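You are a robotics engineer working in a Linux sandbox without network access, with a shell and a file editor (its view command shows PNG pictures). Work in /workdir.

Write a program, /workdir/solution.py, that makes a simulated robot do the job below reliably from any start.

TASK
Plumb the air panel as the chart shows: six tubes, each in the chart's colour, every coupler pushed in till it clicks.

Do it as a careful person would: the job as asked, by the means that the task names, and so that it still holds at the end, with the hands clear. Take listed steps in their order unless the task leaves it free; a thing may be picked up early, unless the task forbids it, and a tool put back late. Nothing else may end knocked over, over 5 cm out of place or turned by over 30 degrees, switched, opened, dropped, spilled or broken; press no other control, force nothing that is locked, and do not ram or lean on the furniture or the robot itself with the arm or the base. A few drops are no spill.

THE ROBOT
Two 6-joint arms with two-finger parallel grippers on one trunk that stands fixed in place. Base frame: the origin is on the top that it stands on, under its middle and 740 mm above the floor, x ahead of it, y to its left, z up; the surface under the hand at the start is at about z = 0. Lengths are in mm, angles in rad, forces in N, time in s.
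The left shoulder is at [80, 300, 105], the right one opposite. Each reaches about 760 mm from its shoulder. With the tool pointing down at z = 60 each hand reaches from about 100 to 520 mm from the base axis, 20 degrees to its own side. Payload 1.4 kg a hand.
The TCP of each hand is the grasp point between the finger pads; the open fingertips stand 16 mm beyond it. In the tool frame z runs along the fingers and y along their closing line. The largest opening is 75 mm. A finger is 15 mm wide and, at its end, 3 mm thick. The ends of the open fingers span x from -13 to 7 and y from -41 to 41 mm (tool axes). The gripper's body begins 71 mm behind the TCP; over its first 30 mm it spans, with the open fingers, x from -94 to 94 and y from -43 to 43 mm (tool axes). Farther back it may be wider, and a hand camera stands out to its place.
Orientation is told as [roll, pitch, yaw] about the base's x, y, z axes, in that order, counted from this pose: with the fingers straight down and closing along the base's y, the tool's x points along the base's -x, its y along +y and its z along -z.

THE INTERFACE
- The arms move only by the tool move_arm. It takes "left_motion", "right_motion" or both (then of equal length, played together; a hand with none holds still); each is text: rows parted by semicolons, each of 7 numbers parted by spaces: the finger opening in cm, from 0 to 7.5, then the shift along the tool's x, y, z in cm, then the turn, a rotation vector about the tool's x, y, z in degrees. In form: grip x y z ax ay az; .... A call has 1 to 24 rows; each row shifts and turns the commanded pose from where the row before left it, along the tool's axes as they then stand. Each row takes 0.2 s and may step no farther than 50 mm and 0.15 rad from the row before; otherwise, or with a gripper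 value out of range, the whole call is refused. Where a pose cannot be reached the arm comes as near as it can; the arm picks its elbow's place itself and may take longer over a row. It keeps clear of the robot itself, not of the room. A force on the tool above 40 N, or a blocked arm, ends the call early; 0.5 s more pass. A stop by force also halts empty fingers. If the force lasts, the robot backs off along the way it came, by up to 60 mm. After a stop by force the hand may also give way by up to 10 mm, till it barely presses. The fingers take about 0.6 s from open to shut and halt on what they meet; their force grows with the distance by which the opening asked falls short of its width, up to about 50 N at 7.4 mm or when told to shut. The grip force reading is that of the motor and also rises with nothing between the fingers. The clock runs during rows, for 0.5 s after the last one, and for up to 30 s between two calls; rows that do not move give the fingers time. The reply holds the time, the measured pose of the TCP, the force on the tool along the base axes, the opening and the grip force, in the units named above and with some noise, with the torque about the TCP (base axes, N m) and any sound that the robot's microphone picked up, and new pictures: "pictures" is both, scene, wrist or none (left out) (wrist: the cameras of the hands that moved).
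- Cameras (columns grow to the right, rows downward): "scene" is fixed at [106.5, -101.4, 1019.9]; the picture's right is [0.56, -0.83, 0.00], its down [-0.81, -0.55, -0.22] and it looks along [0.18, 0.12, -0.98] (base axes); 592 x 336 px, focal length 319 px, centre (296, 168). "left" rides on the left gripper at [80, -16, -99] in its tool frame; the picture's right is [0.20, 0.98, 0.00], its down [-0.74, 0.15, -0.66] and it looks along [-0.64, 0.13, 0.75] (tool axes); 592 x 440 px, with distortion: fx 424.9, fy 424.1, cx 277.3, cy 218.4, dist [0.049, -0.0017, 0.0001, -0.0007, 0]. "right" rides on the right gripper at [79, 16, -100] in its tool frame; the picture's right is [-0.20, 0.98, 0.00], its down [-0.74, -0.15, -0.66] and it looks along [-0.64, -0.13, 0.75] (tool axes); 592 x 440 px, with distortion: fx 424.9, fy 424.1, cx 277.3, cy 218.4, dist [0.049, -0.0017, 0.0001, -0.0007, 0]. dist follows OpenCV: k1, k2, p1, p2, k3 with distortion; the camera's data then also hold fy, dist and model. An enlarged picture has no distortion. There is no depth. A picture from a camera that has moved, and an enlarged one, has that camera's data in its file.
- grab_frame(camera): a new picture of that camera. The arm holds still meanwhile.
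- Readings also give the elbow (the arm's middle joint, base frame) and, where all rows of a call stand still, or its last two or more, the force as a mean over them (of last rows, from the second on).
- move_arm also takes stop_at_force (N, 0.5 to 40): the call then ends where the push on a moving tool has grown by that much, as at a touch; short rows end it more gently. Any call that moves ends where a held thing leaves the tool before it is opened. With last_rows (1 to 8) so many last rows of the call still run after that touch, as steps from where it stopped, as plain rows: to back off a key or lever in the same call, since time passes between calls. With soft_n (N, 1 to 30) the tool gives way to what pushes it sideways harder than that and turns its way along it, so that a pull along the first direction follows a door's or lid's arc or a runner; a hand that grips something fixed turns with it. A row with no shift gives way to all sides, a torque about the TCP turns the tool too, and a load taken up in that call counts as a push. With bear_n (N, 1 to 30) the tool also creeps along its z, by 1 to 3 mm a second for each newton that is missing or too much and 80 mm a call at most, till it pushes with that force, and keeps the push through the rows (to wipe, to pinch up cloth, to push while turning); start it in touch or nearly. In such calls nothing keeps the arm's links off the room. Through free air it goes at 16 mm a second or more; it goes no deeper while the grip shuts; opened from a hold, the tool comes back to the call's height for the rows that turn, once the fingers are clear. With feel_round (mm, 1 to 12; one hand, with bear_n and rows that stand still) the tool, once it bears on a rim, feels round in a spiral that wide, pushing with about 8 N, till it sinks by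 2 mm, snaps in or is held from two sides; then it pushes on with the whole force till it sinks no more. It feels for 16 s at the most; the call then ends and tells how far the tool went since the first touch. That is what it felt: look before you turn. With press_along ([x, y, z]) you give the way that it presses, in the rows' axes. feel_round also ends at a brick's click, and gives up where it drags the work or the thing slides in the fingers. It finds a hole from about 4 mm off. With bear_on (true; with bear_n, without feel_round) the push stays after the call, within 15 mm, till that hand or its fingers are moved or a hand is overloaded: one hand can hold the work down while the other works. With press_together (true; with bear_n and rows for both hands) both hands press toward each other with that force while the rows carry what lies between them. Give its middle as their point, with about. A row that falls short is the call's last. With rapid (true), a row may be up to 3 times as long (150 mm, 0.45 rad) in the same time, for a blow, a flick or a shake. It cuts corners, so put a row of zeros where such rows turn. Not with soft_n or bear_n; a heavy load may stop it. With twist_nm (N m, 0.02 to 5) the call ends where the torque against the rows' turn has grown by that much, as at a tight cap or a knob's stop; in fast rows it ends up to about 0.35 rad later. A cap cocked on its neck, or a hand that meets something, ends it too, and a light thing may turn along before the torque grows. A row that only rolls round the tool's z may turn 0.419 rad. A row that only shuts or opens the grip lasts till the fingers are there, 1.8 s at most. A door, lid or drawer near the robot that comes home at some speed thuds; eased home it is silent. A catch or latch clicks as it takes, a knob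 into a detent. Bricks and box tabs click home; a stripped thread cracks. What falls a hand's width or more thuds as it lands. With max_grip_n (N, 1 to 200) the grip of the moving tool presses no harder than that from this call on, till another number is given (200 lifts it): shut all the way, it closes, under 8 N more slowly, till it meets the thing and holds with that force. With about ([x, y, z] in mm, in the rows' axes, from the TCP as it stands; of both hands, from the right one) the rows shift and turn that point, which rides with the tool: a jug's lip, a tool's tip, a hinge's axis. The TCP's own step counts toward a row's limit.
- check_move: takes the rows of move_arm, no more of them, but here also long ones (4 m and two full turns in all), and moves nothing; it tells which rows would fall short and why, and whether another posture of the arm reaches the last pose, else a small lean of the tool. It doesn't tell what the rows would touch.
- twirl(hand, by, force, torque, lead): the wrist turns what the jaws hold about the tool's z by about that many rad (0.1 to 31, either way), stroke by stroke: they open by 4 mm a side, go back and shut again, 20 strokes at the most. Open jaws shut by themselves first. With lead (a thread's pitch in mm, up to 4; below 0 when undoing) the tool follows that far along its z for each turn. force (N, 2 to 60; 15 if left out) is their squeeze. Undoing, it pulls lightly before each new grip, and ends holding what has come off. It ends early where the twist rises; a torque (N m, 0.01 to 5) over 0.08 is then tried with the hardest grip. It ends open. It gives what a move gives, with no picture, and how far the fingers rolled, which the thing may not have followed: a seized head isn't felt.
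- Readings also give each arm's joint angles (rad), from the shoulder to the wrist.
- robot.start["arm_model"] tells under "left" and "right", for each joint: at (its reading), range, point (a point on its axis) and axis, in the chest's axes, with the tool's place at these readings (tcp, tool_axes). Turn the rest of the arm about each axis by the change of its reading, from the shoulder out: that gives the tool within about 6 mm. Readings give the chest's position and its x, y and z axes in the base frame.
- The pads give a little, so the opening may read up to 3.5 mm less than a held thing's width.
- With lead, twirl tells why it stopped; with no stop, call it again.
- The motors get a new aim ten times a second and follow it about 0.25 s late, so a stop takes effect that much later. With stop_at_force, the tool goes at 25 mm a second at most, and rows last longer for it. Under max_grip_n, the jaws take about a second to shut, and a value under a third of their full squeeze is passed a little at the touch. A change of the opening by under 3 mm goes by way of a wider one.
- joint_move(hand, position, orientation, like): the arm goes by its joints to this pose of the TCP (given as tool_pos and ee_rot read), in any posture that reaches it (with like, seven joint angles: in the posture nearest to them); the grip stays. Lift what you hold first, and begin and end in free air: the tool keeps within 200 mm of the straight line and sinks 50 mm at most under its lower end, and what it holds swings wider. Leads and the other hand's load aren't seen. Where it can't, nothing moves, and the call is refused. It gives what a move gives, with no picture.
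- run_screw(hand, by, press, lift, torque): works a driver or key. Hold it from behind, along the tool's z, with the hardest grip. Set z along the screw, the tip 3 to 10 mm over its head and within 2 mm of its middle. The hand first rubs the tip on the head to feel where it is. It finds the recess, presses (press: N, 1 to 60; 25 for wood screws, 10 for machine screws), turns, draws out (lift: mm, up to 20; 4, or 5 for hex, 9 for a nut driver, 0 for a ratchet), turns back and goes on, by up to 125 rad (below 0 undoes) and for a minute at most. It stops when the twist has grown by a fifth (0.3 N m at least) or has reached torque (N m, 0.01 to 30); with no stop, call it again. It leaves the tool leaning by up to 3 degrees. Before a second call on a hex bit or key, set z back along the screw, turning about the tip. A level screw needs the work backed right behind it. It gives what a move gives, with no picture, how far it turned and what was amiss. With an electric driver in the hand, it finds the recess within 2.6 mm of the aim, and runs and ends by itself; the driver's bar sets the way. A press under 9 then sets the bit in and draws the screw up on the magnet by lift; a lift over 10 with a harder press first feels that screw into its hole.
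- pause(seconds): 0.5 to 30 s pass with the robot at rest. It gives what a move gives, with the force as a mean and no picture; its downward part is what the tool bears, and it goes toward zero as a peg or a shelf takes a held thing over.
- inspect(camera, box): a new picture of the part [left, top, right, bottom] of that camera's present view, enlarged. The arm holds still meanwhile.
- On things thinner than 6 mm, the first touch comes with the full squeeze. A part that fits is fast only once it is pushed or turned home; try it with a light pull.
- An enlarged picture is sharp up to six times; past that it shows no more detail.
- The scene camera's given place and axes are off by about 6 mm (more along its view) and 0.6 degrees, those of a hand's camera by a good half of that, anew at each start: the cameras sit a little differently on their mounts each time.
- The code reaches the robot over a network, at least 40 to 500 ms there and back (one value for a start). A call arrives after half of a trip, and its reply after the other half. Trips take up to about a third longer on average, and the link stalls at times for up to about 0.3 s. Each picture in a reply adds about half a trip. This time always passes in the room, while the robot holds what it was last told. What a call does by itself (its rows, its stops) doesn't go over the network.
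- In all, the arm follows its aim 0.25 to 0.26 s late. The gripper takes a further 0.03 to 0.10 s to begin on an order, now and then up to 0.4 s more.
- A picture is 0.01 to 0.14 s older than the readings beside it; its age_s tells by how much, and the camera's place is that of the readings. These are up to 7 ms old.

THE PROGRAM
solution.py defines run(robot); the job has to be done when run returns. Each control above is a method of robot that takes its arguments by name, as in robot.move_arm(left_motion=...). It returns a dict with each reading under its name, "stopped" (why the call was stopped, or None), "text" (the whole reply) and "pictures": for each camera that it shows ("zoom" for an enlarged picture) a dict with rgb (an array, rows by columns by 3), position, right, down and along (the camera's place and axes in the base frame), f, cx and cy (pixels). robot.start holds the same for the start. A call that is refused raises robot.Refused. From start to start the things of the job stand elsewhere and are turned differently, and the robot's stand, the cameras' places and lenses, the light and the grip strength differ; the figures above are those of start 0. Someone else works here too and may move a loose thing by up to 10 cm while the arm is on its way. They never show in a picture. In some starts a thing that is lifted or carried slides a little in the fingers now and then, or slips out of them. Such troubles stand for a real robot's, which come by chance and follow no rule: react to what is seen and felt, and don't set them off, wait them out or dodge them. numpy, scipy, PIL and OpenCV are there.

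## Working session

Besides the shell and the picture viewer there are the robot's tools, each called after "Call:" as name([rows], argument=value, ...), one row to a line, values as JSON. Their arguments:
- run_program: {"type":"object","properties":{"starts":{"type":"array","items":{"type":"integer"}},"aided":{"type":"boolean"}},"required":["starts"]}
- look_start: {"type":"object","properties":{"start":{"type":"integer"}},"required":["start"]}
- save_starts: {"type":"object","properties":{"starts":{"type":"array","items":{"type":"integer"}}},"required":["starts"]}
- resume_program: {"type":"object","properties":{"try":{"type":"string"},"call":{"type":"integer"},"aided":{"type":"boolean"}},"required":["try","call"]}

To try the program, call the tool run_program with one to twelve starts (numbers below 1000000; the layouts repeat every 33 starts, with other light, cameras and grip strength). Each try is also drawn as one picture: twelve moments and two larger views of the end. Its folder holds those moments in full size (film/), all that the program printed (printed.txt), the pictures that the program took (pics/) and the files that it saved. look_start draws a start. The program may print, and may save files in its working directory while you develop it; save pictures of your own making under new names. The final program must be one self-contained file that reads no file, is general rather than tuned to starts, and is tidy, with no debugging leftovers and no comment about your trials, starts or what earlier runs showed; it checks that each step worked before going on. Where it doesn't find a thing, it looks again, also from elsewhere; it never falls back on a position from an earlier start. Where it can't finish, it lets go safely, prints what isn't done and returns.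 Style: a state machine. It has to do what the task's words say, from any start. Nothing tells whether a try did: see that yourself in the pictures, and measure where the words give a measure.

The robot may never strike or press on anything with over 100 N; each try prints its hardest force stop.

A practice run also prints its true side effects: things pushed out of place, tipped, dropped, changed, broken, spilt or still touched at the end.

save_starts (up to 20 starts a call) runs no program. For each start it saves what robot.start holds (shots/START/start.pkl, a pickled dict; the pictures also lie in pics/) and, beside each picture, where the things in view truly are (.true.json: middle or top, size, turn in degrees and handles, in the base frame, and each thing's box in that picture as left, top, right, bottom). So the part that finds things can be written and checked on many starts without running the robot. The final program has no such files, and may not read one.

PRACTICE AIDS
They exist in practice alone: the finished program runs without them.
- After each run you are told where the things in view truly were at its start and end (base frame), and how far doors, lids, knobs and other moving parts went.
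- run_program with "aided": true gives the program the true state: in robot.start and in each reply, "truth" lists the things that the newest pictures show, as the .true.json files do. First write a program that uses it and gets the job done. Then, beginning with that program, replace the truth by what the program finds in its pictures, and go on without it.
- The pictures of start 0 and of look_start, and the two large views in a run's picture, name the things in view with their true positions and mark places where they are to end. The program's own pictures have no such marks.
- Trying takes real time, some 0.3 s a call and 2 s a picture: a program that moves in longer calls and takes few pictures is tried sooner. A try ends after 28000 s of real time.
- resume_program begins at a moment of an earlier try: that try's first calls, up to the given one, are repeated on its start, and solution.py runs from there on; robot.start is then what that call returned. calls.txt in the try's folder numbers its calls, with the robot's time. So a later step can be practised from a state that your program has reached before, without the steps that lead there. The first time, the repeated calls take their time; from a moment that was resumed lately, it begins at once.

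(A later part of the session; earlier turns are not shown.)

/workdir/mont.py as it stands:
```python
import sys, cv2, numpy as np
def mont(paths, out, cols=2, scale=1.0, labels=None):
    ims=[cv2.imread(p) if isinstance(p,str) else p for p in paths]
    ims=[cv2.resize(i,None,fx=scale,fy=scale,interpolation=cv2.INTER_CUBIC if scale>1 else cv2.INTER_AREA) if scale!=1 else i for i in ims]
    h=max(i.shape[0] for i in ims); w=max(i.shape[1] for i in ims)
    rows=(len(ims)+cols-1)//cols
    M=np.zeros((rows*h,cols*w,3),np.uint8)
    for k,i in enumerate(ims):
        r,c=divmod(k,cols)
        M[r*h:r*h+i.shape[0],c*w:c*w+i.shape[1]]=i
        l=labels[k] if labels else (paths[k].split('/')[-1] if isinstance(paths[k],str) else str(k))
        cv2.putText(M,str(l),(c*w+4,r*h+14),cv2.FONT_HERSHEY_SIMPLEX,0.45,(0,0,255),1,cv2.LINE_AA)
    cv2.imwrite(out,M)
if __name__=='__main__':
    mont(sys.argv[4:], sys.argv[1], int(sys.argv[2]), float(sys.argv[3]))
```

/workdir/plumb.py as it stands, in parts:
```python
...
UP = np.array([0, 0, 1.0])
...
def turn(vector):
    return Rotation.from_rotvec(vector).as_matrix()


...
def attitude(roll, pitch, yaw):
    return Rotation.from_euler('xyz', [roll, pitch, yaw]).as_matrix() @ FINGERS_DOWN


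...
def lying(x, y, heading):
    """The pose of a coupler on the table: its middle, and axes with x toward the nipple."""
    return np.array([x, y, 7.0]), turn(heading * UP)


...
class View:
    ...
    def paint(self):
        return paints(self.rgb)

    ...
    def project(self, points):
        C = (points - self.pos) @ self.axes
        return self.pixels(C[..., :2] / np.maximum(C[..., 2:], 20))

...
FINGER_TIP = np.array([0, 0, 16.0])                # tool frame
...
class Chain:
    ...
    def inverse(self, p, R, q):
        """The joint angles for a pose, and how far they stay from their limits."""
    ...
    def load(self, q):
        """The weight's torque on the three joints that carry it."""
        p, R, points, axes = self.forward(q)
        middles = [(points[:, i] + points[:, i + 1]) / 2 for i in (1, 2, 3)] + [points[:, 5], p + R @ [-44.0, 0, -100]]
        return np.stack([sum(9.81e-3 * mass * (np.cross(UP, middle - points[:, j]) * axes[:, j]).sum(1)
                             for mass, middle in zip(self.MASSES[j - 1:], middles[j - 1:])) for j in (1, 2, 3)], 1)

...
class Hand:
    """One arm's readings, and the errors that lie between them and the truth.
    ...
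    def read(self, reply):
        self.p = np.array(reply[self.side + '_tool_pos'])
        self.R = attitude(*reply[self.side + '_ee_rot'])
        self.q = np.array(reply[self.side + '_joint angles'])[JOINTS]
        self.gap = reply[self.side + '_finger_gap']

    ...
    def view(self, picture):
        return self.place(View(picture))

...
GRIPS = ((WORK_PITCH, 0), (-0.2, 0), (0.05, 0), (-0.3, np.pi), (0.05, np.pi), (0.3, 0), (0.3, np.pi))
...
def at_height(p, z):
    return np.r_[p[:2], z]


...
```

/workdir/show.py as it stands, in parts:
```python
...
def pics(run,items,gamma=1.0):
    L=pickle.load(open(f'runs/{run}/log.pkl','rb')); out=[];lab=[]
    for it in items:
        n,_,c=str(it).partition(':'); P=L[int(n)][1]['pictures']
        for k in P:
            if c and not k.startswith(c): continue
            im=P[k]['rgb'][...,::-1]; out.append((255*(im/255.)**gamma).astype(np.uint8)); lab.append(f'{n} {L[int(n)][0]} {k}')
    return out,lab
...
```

```bash
cd /workdir && cat > brief.py <<'E'
import sys,re,os
# compact view of a try's log: normal couplers on one line
for run in sys.argv[1:]:
    f=f'runs/{run}/log.txt'
    if not os.path.exists(f): f=f'runs/{run}/printed.txt'
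    print('=====',run); out=''
    for l in open(f):
        l=l.rstrip()
        if l.startswith('   T') or l.startswith('   port') or re.match(r'\[.*\] (choose|grasp|carry|insert|release)',l) or l.startswith('   before') or l.startswith('   push (11'): continue
        l=re.sub(r'\s+',' ',l).replace('(-0.47, 0)','').replace('[ ','[').replace(' ]',']')
        m=re.match(r' hover \[(\S+) (\S+)\] (\S+) (\S+) (\S+)(.*)',l)
        if m: l=' H%d,%d/%d(%s,%s)%s'%(float(m[1]),float(m[2]),float(m[3]),m[4],m[5],m[6].strip())
        m=re.match(r' push \(12, (\d+)\) \[(\S+) (\S+) (\S+)\] \[.*\](.*)',l)
        if m: l=' P%s:%d,%d,%d%s'%(m[1],float(m[2]),float(m[3]),float(m[4]),m[5])
        m=re.match(r' held .* slid (.*)',l)
        if m: l=' s'+m[1]
        m=re.match(r' grip (\(.*\)) \[(\S+) (\S+) (\S+)\] (.*)',l)
        if m: l=' G%s z%s g%s'%(m[1].replace(' ','').replace('(0,0)',''),m[4],m[5])
        if l.startswith('plugged'): l=' OK'
        if l.startswith(' >>'): l=l[:150]
        l=l.replace('approach ','')
        out+=l if l.startswith(' ') else '\n'+l
    print(out)
E
python3 brief.py 019_start2 019_start4 019_start15
```

```text
===== 019_start2

[0 t=0] survey
stock al350,371/15(0.94,0.01) al367,308/16(0.92,0.00) ul370,235/10(0.88,0.02) ul383,173/10(0.94,0.01) ll383,62/-11(1.00,0.01) ll372,0/-10(1.00,0.01) ur356,-59/-9(0.95,0.01) ur345,-125/-7(0.97,0.02) lr312,-166/10(0.82,0.02) lr322,-227/10(0.97,0.01) ar357,-310/31(0.96,0.00) ar389,-367/29(0.88,0.00)
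panel [446.71 -10.65 -0.01]
left 34 [0.53 0.29 -0.45 -0.76 0.16 -2.12 0.05 -0.05 0.31] [-3.56 -0.15 -4.88] rms 0.60
right 39 [-0.45 0.11 -0.25 0.08 0.04 4.3 0.09 -0.11 0.52] [-3.14 2.43 -2.06] rms 0.80
[13 t=18] SIDE B H383,60/-10(0.96,0.02) G z1.8 g12.8 s0.5 P14:16,0,0 snap OK
[25 t=42] 1B H374,-1/-42(0.98,0.02) H374,-2/-42(0.95,0.02) G z1.3 g12.8 s0.5 P14:17,2,0 snap OK
[36 t=59] END A H348,-122/-9(0.9,0.02) G z1. g12.8 s0.5 P14:19,-1,0 snap OK
[47 t=78] 2A H362,-60/36(0.98,0.02) H362,-59/35(0.91,0.02) G z-0.2 g12.8 s0.5 P14:18,-3,0 snap OK
[58 t=95] 1A H383,174/11(0.89,0.2) G(-36,0) z-1.5 g12.8 s0.0 P14:16,1,1 snap OK
[72 t=116] SIDE A H372,235/46(0.95,0.02) H371,235/47(0.91,0.02) G z-0.9 g12.8 s0.0 P14:16,0,0 snap OK
[84 t=134] 2B H313,-166/9(0.95,0.11) G(-24,0) z1. g12.8 s1.5 P14:18,-2,0 snap OK
[97 t=154] END B H330,-228/-57(1.01,0.01) H330,-228/-56(0.96,0.02) G z2.5 g12.6 s2.0 P14:17,-1,0 snap OK
[108 t=172] P H368,308/16(0.93,0.0) G z0.3 g12.8 s0.0 P14:16,0,0 snap OK
[120 t=191] OUT
[122 t=193] scan
stock al343,320/64(0.92,0.00) ar357,-310/31(0.94,0.00) ar389,-365/30(0.91,0.00)
[125 t=199] OUT H344,320/68(0.88,0.0) G z-0.2 g12.8 s0.0 P14:17,0,2 snap OK
[135 t=218] X H358,-311/31(0.92,0.0) G z0.3 g12.8 s0.5 P14:17,-1,0 snap OK
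[145 t=235] IN H377,-329/-49(0.87,0.01) H379,-326/-54(0.89,0.0) G z-0.1 g12.8 s0.5 P14:15,0,1 snap OK
[156 t=254] check_ports >> call 157 left hand out of reach, approached as far as the arm can: row 7 (row 7: joint 4 at its end (1 is at the shoulder); short by 18.0 mm and 0
[158 t=258] finish
RESULT plugged 12 tries [2 1 1 1 1 1 1 1 1 1 1 1] calls 159 t 259.8 cpu 16
===== 019_start4

[0 t=0] survey
stock al378,339/14(0.90,0.00) al394,277/14(0.91,0.00) ul348,223/0(0.91,0.02) ul342,160/-3(0.93,0.01) ur399,71/5(0.87,0.02) ll310,68/28(0.53,0.21) ll341,13/30(1.02,0.12) ur405,8/6(0.86,0.02) lr386,-166/17(0.94,0.01) lr405,-227/17(0.96,0.01) ar337,-284/-4(0.91,0.00) ar315,-338/-1(0.94,0.00)
panel [451.13 -3.59 0.01]
left 22 [-1.39 0.67 -0.56 0.34 -1.11 -0.38 0.06 -0.09 0.48] [-3.32 -1.86 4.23] rms 0.55
right 29 [0.49 -0.16 -0.02 -2.71 -0.68 1.42 0.04 -0.02 0.13] [-5.64 0.3 -2.94] rms 0.60
[7 t=16] END A H405,9/5(0.87,0.01) G z-0.1 g12.6 s-0.5 P14:15,-1,2 snap OK
[18 t=44] 2A H393,72/49(0.95,0.01) H391,72/48(0.8,0.02) G z0.1 g12.9 s0.0 P14:17,0,1 snap OK
[30 t=69] 1A H343,161/-2(0.89,0.01) G z0.6 g12.6 s0.0 P14:18,2,0 snap OK
[41 t=93] SIDE A H351,222/51(0.97,0.02) H351,222/51(0.92,0.01) G z0.6 g12.6 s0.0 P14:16,1,1 snap OK
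[52 t=117] SIDE B H311,71/29(0.96,0.01) G z-0. g12.9 s0.5 P14:18,1,0 snap OK
[61 t=138] 1B H351,18/-49(1.01,0.0) H350,16/-49(0.95,0.02) G z-0.1 g12.9 s0.5 P14:18,2,0 snap OK
[73 t=163] 2B H386,-166/17(0.65,0.21) G(-36,-7) z-1.1 g12.9 s1.0 P14:13,0,1 snap OK
[85 t=189] END B H406,-226/-32(0.99,0.01) H407,-224/-33(0.52,0.41) G(-24,0) z-2.2 g12.9 s3.5 P14:1,0,-5 P14:10,0,0 P19:14,0,1 snap OK
[104 t=226] P H395,278/15(0.91,0.0) G z0.6 g12.6 s-0.5 P14:16,2,0 snap OK
[115 t=250] OUT H371,315/56(0.93,0.0) H372,315/58(0.9,0.0) G z-1.3 g12.9 s0.0 P14:14,1,0 snap OK
[126 t=274] X H338,-285/-3(0.9,0.0) G z0.5 g12.6 s0.5 P14:11,0,0 P19:13,0,0 P14:5,-1,4 P14:16,0,0 snap OK
[146 t=316] IN >> call 147 right hand would fall short: row 2 (row 2: the arm would meet the robot's body; short by 16.0 mm and 0.0 rad; another posture of the arm  H321,-324/-70(0.97,0.0)(-0.2, 0)
[151 t=323] scan
stock ar321,-325/-70(0.93,0.00)
[154 t=332] IN
[156 t=336] scan
stock ar320,-325/-70(0.93,0.00)
[159 t=345] IN
[161 t=349] scan
stock ar320,-325/-70(0.93,0.00)
[164 t=358] IN
[166 t=362] scan
stock ar321,-325/-71(0.93,0.00)
[169 t=371] IN
[171 t=376] scan
stock ar321,-325/-70(0.93,0.00)
[174 t=385] IN
[176 t=389] scan
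stock ar321,-325/-70(0.93,0.00)
[179 t=398] check_ports >> call 180 left hand out of reach, approached as far as the arm can: row 7 (row 7: joint 4 at its end (1 is at the shoulder); short by 12.0 mm and 0 >> call 180 right hand out of reach, approached as far as the arm can: row 7 (row 7: joint 4 at its end (1 is at the shoulder); short by 29.0 mm and 
[181 t=403] finish
Not done: the black tube is not plugged into IN.
RESULT plugged 11 tries [1 1 1 1 1 1 1 1 1 1 1 6] calls 182 t 406.2 cpu 22
===== 019_start15

[0 t=0] survey
stock ul341,303/7(0.91,0.01) ul352,240/8(0.91,0.03) ll362,184/-9(0.99,0.02) ll354,122/-8(0.97,0.02) ur390,49/-22(0.97,0.02) ur366,-7/-21(0.96,0.02) lr333,-81/-30(0.99,0.01) lr301,-136/-30(0.98,0.00)
panel [435.8 85.01 -0.02]
left 49 [0.99 -0.9 0.27 0.49 1.53 3.75 0.08 0.1 0.28] [6.27 -2.46 -6.3] rms 0.81
right 8 [-0.59 -0.19 0.13 2.71 -0.56 -1.82 0.09 0.06 0.26] [3.2 0.54 -7.01] rms 0.66
[13 t=19] scan
stock al282,393/-26(0.94,0.00) al253,336/-26(0.90,0.00) ul343,304/7(0.91,0.02) ul351,239/7(0.92,0.02) ll366,185/-8(0.92,0.01) ll357,120/-8(0.94,0.00) ur390,51/-21(0.93,0.02) ur367,-8/-21(0.94,0.02) lr335,-80/-30(0.98,0.01) lr302,-136/-30(0.97,0.01) ar356,-213/-15(0.93,0.00) ar339,-274/-15(0.94,0.00)
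[16 t=32] SIDE B H366,186/-8(0.93,0.02) G z0.7 g12.8 s0.5 P14:13,1,1 snap OK
[25 t=49] 1B H359,123/-36(0.96,0.02) H359,123/-37(0.94,0.02) G z0.6 g12.8 s0.5 P14:16,3,0 snap OK
[38 t=68] END A >> call 39 right hand would fall short: row 1, 2, 3 (row 1: the arm would meet the other arm; short by 22.0 mm and 0.035 rad; no clear posture reache >> call 40 right hand would fall short: row 3 (row 3: the arm would meet the other arm; short by 26.0 mm and 0.0 rad; no clear posture reaches the la
[40 t=68] scan
stock al282,394/-26(0.93,0.00) al253,337/-26(0.89,0.00) ul343,304/7(0.91,0.02) ul352,240/8(0.85,0.18) ur390,51/-21(0.94,0.02) ur367,-7/-21(0.94,0.02) lr335,-81/-30(0.98,0.01) lr302,-136/-30(0.97,0.01) ar355,-213/-15(0.93,0.00) ar339,-273/-15(0.95,0.00)
[43 t=75] 2A H389,52/-22(0.89,0.02) G z-1.6 g12.8 s0.0 P14:14,-4,0 snap OK
[52 t=93] END A H369,-9/-18(0.89,0.02) G z-0.6 g12.8 s0.0 P14:17,-2,0 snap OK
[62 t=109] 2B
[64 t=110] scan
stock al282,394/-26(0.93,0.00) al253,337/-26(0.89,0.00) ul343,304/8(0.90,0.03) ul351,241/8(0.85,0.18) lr335,-81/-30(0.99,0.11) lr303,-136/-30(0.97,0.01) ar356,-213/-15(0.93,0.00) ar338,-274/-15(0.94,0.00)
[67 t=117] 1A H343,241/-178(0.48,0.22) H350,241/7(0.68,0.19)(-0.3, 3.141592653589793) H344,241/-178(0.47,0.23) H344,242/-179(0.45,0.21)(-0.3, 3.141592653589793) G(24,14) z0.6 g12.9
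[78 t=128] lay_down
[80 t=133] let_go
[81 t=135] scan
stock al282,394/-26(0.93,0.00) al253,337/-26(0.90,0.00) ul332,279/45(0.95,0.01) ul363,194/41(0.93,0.01) lr335,-81/-30(0.99,0.11) lr302,-136/-30(0.97,0.01) ar355,-212/-15(0.94,0.00) ar338,-273/-15(0.93,0.00)
[84 t=143] SIDE A H333,279/46(0.88,0.04) G z-0.1 g12.8 s0.5 P14:14,0,1 snap OK
[93 t=161] 1A H378,196/-22(0.97,0.02) H376,196/-22(0.9,0.01) G z0.3 g12.8 s0.5 P14:16,2,1 snap OK
[104 t=180] END B H303,-137/-30(0.95,0.01) G z-0.2 g12.8 s0.5 P14:17,-1,1 snap OK
[114 t=198] 2B H368,-61/23(1.0,0.01) H366,-61/24(0.72,0.24) G(24,0) z0.7 g12.8 s1.0 P14:17,-3,1 snap OK
[126 t=217] P H253,336/-27(0.91,0.0) G z-1.1 g12.9 s0.0 P14:15,2,1 snap OK
[138 t=238] OUT H293,387/65(0.89,0.01)
[142 t=244] scan
stock al294,387/70(0.86,0.01) ar356,-214/-16(0.93,0.00) ar338,-273/-14(0.93,0.00)
[145 t=251] OUT
[147 t=254] scan
stock al295,387/70(0.87,0.01) ar355,-213/-15(0.93,0.00) ar338,-273/-14(0.94,0.00)
[150 t=261] OUT
[152 t=264] scan
stock al294,387/70(0.85,0.01) ar355,-212/-14(0.93,0.00) ar338,-273/-14(0.93,0.00)
[155 t=272] OUT
[157 t=275] scan
stock al294,386/70(0.86,0.01) ar355,-213/-16(0.94,0.00) ar338,-274/-15(0.93,0.00)
[160 t=282] X H355,-213/-16(0.91,0.0) G z0.8 g12.7 s-0.5 P14:17,-3,0 snap OK
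[169 t=299] IN H333,-240/-63(0.92,0.0) H335,-240/-66(0.83,0.0) G z-0.6 g12.8 s0.5 P14:16,-1,0 snap OK
[180 t=318] OUT
[183 t=323] scan
stock al294,387/70(0.85,0.02)
[186 t=330] OUT
[188 t=333] scan
stock al294,388/70(0.87,0.00)
[191 t=340] check_ports >> call 192 right hand out of reach, approached as far as the arm can: row 9 (row 9: joint 4 at its end (1 is at the shoulder); short by 30.0 mm and 
[193 t=344] finish
Not done: the black tube is not plugged into OUT.
RESULT plugged 11 tries [6 1 1 1 2 1 1 2 1 2 1 1] calls 194 t 346.6 cpu 40
```

```bash
cd /workdir && cat > pics.py <<'E'
import sys,dev,cv2
from mont import mont
# python3 pics.py run cols scale call[:side] ...
L=dev.load(sys.argv[1]); ims=[];lab=[]
for a in sys.argv[4:]:
    rng,_,side=a.partition(':'); lo,_,hi=rng.partition('-'); hi=hi or lo
    for n,s,r in L:
        if int(lo)<=n<=int(hi):
            for k,p in r.get('pictures',{}).items():
                if k!='scene' and k.startswith(side): ims.append(p['rgb'][:300,:,::-1].copy()); lab.append(f'{n} {s} {k}')
mont(ims,'v/a.png',int(sys.argv[2]),float(sys.argv[3]),lab); print(lab)
E
python3 pics.py 019_start15 3 0.9 63-76 114-118; cp v/a.png v/b.png;  python3 pics.py 019_start4 3 0.9 18-30 74-76 86-90 180-181
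```

```text
['64 approach right', '65 scan right', '65 scan left', '66 scan right', '66 scan left', '67 scan right', '67 scan left', '69 approach left', '71 approach left', '73 approach left', '75 approach left', '116 approach right', '118 approach right']
['20 approach right', '22 approach right', '25 carry right', '76 approach right', '87 approach right', '89 approach right', '180 check_ports right', '180 check_ports left', '181 check_ports right', '181 check_ports left']
```

View /workdir/v/b.png

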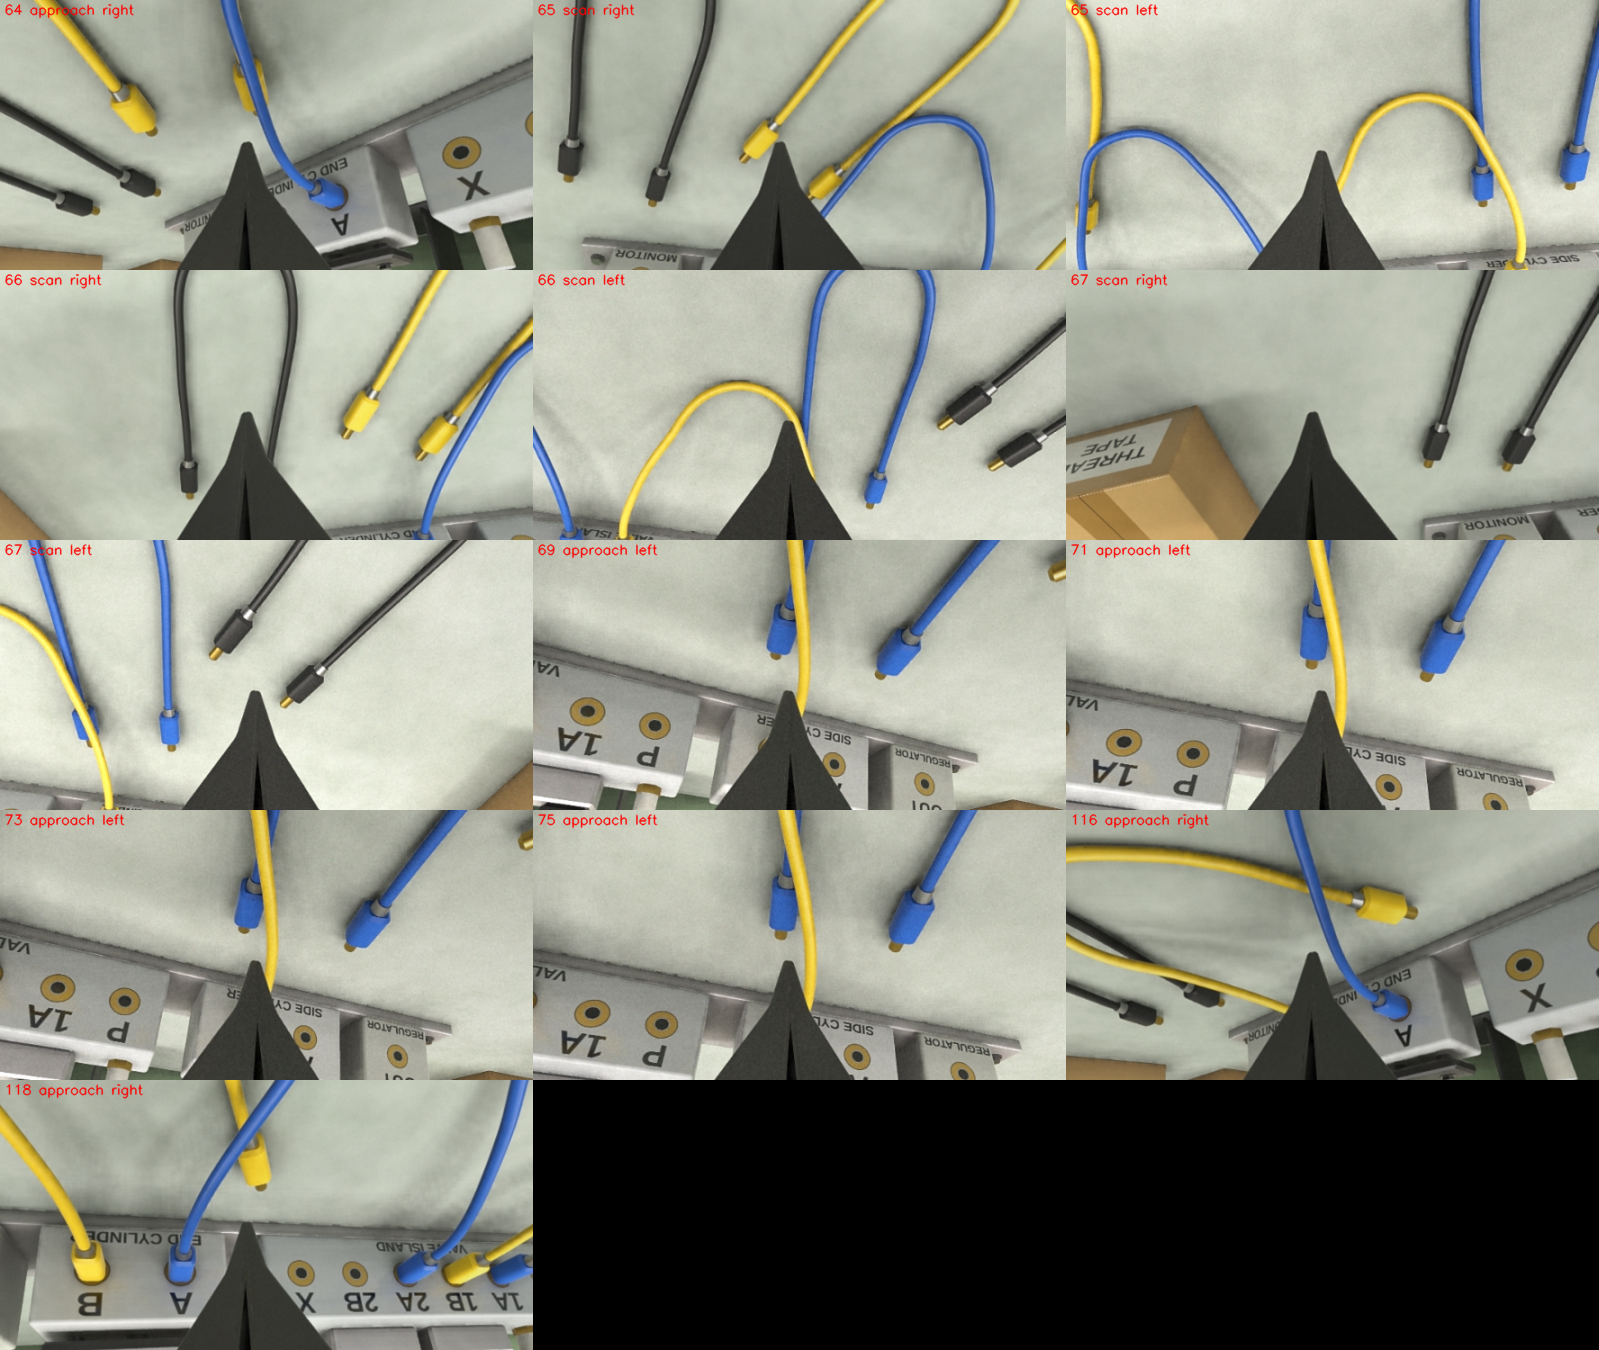

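View /workdir/v/a.png

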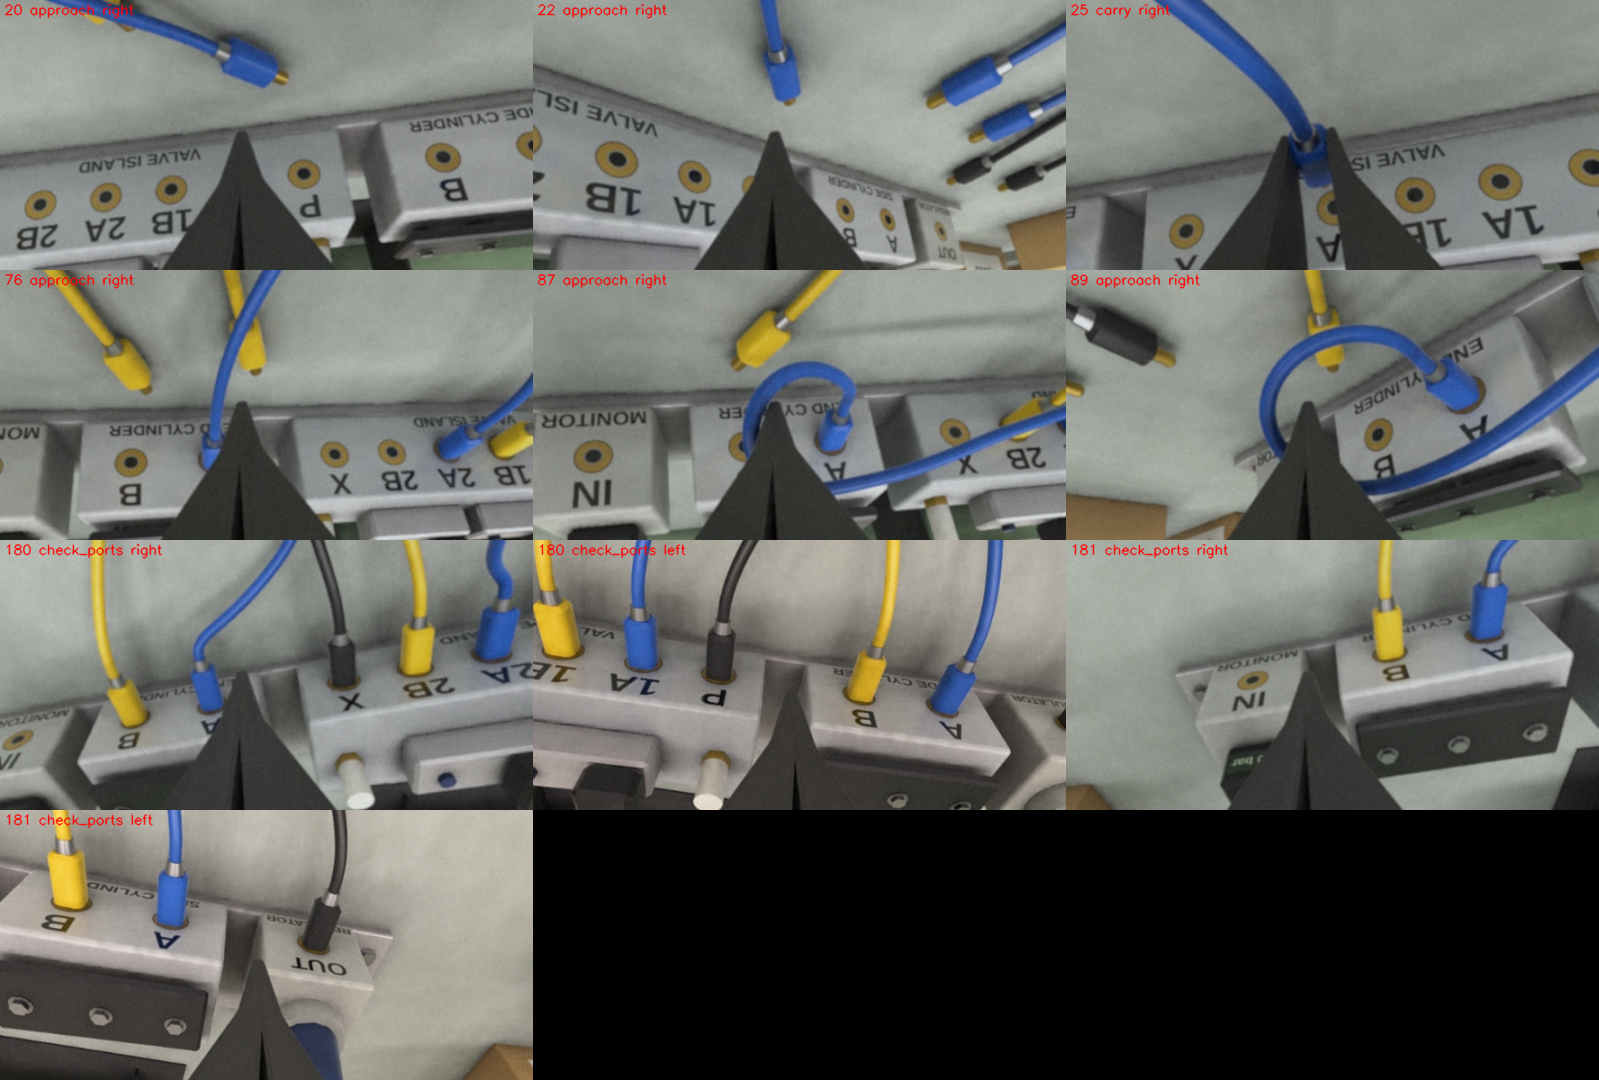

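```bash
cd /workdir && cat > a_.py <<'E'
import pickle,plumb,numpy as np
from plumb import *
np.set_printoptions(precision=2,suppress=True,linewidth=200)
st=pickle.load(open('shots/15/start.pkl','rb'))
h=Hand(st,'left'); print(h.chain.range.T, h.chain.point, h.chain.axis,sep='\n')
for place,hd in (((294,387),70),((321,325),70),((344,320),68)):
  for pitch,flip in GRIPS:
    R=attitude(0,pitch,np.radians(hd)+flip); mid,ax=lying(*place,np.radians(hd)); p=mid+ax@[-6,0,-3.5]-R@FINGER_TIP
    back=turn((np.radians(hd)+flip)*UP)@[60*pitch,0,0]
    print(place,pitch,round(flip),*[ '%s %.2f'%h.chain.inverse(pt,R,h.q) for pt in (at_height(p+back,85),p)])
E
python3 a_.py
```

```text
[[-2.58 -1.54  0.03 -1.54  0.03 -2.06]
 [ 3.02  2.06  3.05  1.54  3.11  2.06]]
[[ 60.  299.9  64.2]
 [ 80.  299.8 105.1]
 [191.4 299.2 344.5]
 [442.2 298.  371.5]
 [481.9 297.8 297.6]
 [442.5 297.9 262.2]]
[[ 0.  0. -1.]
 [ 0.  1.  0.]
 [ 0.  1.  0.]
 [ 0.  1.  0.]
 [ 1. -0.  0.]
 [-0.  0.  1.]]
(294, 387) -0.47 0 [-0.07 -0.3   2.23  1.    2.    1.11] 0.54 [-0.19 -0.17  2.43  0.64  1.97  0.98] 0.63
(294, 387) -0.2 0 [-0.32 -0.14  2.09  1.06  1.73  0.89] 0.48 [-0.36 -0.03  2.27  0.77  1.72  0.85] 0.76
(294, 387) 0.05 0 [-0.49  0.07  1.92  1.19  1.54  0.73] 0.35 [-0.48  0.14  2.11  0.92  1.54  0.74] 0.62
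(294, 387) -0.3 3 [-0.42  0.05  1.92  1.39  1.36 -2.37] -0.31 [-0.37  0.07  2.17  1.1   1.35 -2.32] -0.26
(294, 387) 0.05 3 [-0.13 -0.21  2.19  1.15  1.62 -2.06] 0.00 [-0.15 -0.12  2.39  0.86  1.61 -2.07] -0.01
(294, 387) 0.3 0 [-0.61  0.31  1.71  1.36  1.4   0.59] 0.17 [-0.58  0.35  1.95  1.09  1.39  0.62] 0.45
(294, 387) 0.3 3 [ 0.13 -0.3   2.32  1.05  1.86 -1.8 ] 0.26 [ 0.04 -0.17  2.51  0.71  1.86 -1.89] 0.17
(321, 325) -0.47 0 [ 0.2  -0.13  2.1   1.1   2.04  1.4 ] 0.44 [ 0.09 -0.04  2.3   0.75  2.02  1.28] 0.75
(321, 325) -0.2 0 [-0.06 -0.07  2.03  1.1   1.75  1.16] 0.44 [-0.1   0.03  2.21  0.82  1.75  1.11] 0.72
(321, 325) 0.05 0 [-0.25  0.08  1.91  1.18  1.53  0.97] 0.36 [-0.25  0.15  2.1   0.91  1.53  0.98] 0.62
(321, 325) -0.3 3 [-0.17  0.06  1.91  1.33  1.31 -2.11] -0.06 [-0.12  0.1   2.14  1.04  1.3  -2.05] 0.01
(321, 325) 0.05 3 [ 0.14 -0.1   2.09  1.14  1.62 -1.78] 0.28 [ 0.13 -0.02  2.29  0.86  1.62 -1.79] 0.26
(321, 325) 0.3 0 [-0.4   0.28  1.75  1.32  1.35  0.8 ] 0.22 [-0.36  0.32  1.98  1.04  1.34  0.84] 0.50
(321, 325) 0.3 3 [ 0.38 -0.1   2.16  1.09  1.87 -1.54] 0.45 [ 0.3   0.    2.35  0.77  1.87 -1.62] 0.44
(344, 320) -0.47 0 [ 0.2  -0.06  2.04  1.07  2.03  1.37] 0.46 [0.1  0.03 2.23 0.74 2.02 1.25] 0.80
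(344, 320) -0.2 0 [-0.04  0.02  1.95  1.09  1.75  1.14] 0.44 [-0.07  0.11  2.12  0.82  1.75  1.11] 0.72
(344, 320) 0.05 0 [-0.22  0.17  1.82  1.19  1.53  0.97] 0.35 [-0.21  0.23  2.01  0.93  1.53  0.98] 0.61
(344, 320) -0.3 3 [-0.14  0.14  1.81  1.34  1.31 -2.12] -0.06 [-0.09  0.18  2.05  1.06  1.3  -2.06] -0.00
(344, 320) 0.05 3 [ 0.14 -0.02  2.02  1.13  1.62 -1.81] 0.25 [ 0.13  0.06  2.2   0.86  1.62 -1.82] 0.24
(344, 320) 0.3 0 [-0.35  0.36  1.64  1.34  1.35  0.81] 0.19 [-0.31  0.4   1.87  1.07  1.34  0.85] 0.47
(344, 320) 0.3 3 [ 0.36 -0.03  2.1   1.07  1.87 -1.59] 0.47 [ 0.29  0.07  2.28  0.76  1.87 -1.67] 0.39
```

```bash
cd /workdir && cat > a_.py <<'E'
import dev
for run,lo,hi in (('019_start4',147,157),('019_start15',139,147)):
    for n,s,r in dev.load(run):
        if lo<=n<=hi and not r.get('pictures'): print(n,s,r['text'][:400].replace('\n',' | '))
E
python3 a_.py; sed -n 140,160p runs/019_start15/calls.txt | cut -c1-260
```

```text
147 approach right hand would fall short: row 2 (row 2: the arm would meet the robot's body; short by 16.0 mm and 0.0 rad; another posture of the arm reaches the last pose)
148 approach every row is in reach
150 approach every row is in reach
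155 approach every row is in reach
139 approach every row is in reach
141 approach every row is in reach
146 approach every row is in reach
140 240.4 s move_arm
141 240.8 s check_move
142 243.8 s move_arm
143 247.0 s move_arm
144 248.8 s move_arm
145 250.9 s move_arm
146 251.4 s check_move
147 254.0 s move_arm
148 257.1 s move_arm
149 259.1 s move_arm
150 261.1 s move_arm
151 261.6 s check_move
152 264.2 s move_arm
153 267.3 s move_arm
154 269.2 s move_arm
155 271.6 s move_arm
156 272.4 s check_move
157 275.0 s move_arm
158 278.1 s move_arm
159 280.0 s move_arm
160 281.9 s move_arm
```

```bash
cd /workdir && python3 pics.py 019_start15 3 0.8 140-142 147; cp v/a.png v/b.png;  python3 pics.py 019_start4 3 0.8 149-151 156; python3 mont.py v/c.png 1 1 v/b.png v/a.png
```

```text
['140 approach left', '142 approach left', '147 approach left']
['149 approach right', '151 approach right', '156 approach right']
```

View /workdir/v/c.png

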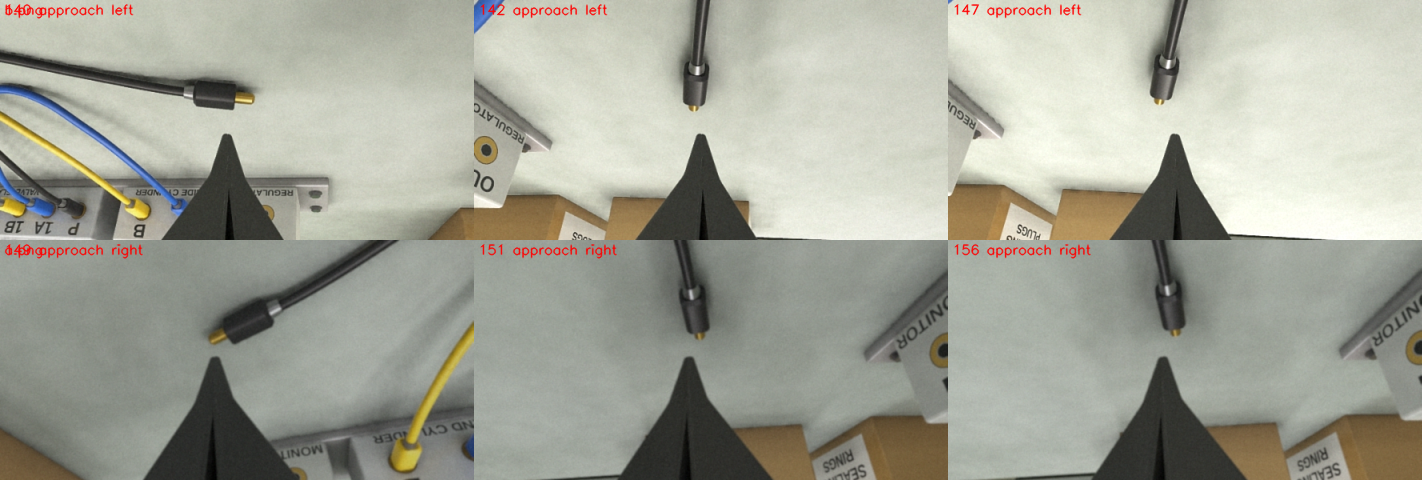

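```bash
cd /workdir && cat > data.py <<'E'
import dev,pickle,numpy as np,os
from plumb import *
def views(run,states=('approach','scan','check_ports','carry')):
    """(call,state,side,view,jobdict) with calibrated cameras"""
    L=dev.load(run); S=pickle.load(open(f'/workdir/runs/{run}/saves.pkl','rb')); keys=sorted(S); out=[]
    for n,s,r in L:
        if s in states and r.get('pictures'):
            ks=[k for k in keys if k[0]<n and k[1]==s] or keys[:1]
            d=pickle.loads(S[ks[-1]])
            for side,p in r['pictures'].items():
                if side in d['hands']:
                    h=d['hands'][side]; h.read(r); out.append((n,s,side,h.view(p),d,r.get('truth')))
    return out
E
cat > a_.py <<'E'
from data import *
from mont import mont
ims=[]
for run,calls in (('019_start15',(142,147)),('019_start4',(151,156))):
    for n,s,side,v,d,T in views(run):
        if n in calls:
            ims+=[v.rgb[:200,150:400,::-1].copy(),(v.paint[:200,150:400]*255).astype(np.uint8)]
            uv=v.project(np.r_[d['target'].place,7]).astype(int); print(n,uv,v.rgb[uv[1]-4:uv[1]+4,uv[0]-10:uv[0]+11].mean((0,2)).round(), v.rgb[uv[1],uv[0]+60])
mont(ims,'v/a.png',4,1.6)
E
python3 a_.py
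```

```text
142 [305 114] [161. 167. 166. 172. 177. 178. 179. 181. 182. 185. 185. 186. 187. 186. 187. 188. 188. 190. 191. 192. 194.] [194 196 181]
147 [271  99] [ 59.  62.  69.  76.  79.  84.  89.  94. 100. 105. 112. 120. 129. 136. 140. 144. 142. 129. 105.  85.  70.] [216 220 204]
151 [257 106] [120. 121. 120. 120. 119. 118. 118. 117. 116. 114. 112. 111. 109. 107. 107. 102.  93.  75.  54.  41.  37.] [121 126 118]
156 [276  85] [38. 40. 48. 58. 69. 78. 83. 87. 88. 85. 83. 80. 75. 72. 66. 62. 57. 56. 52. 49. 46.] [151 154 146]
```

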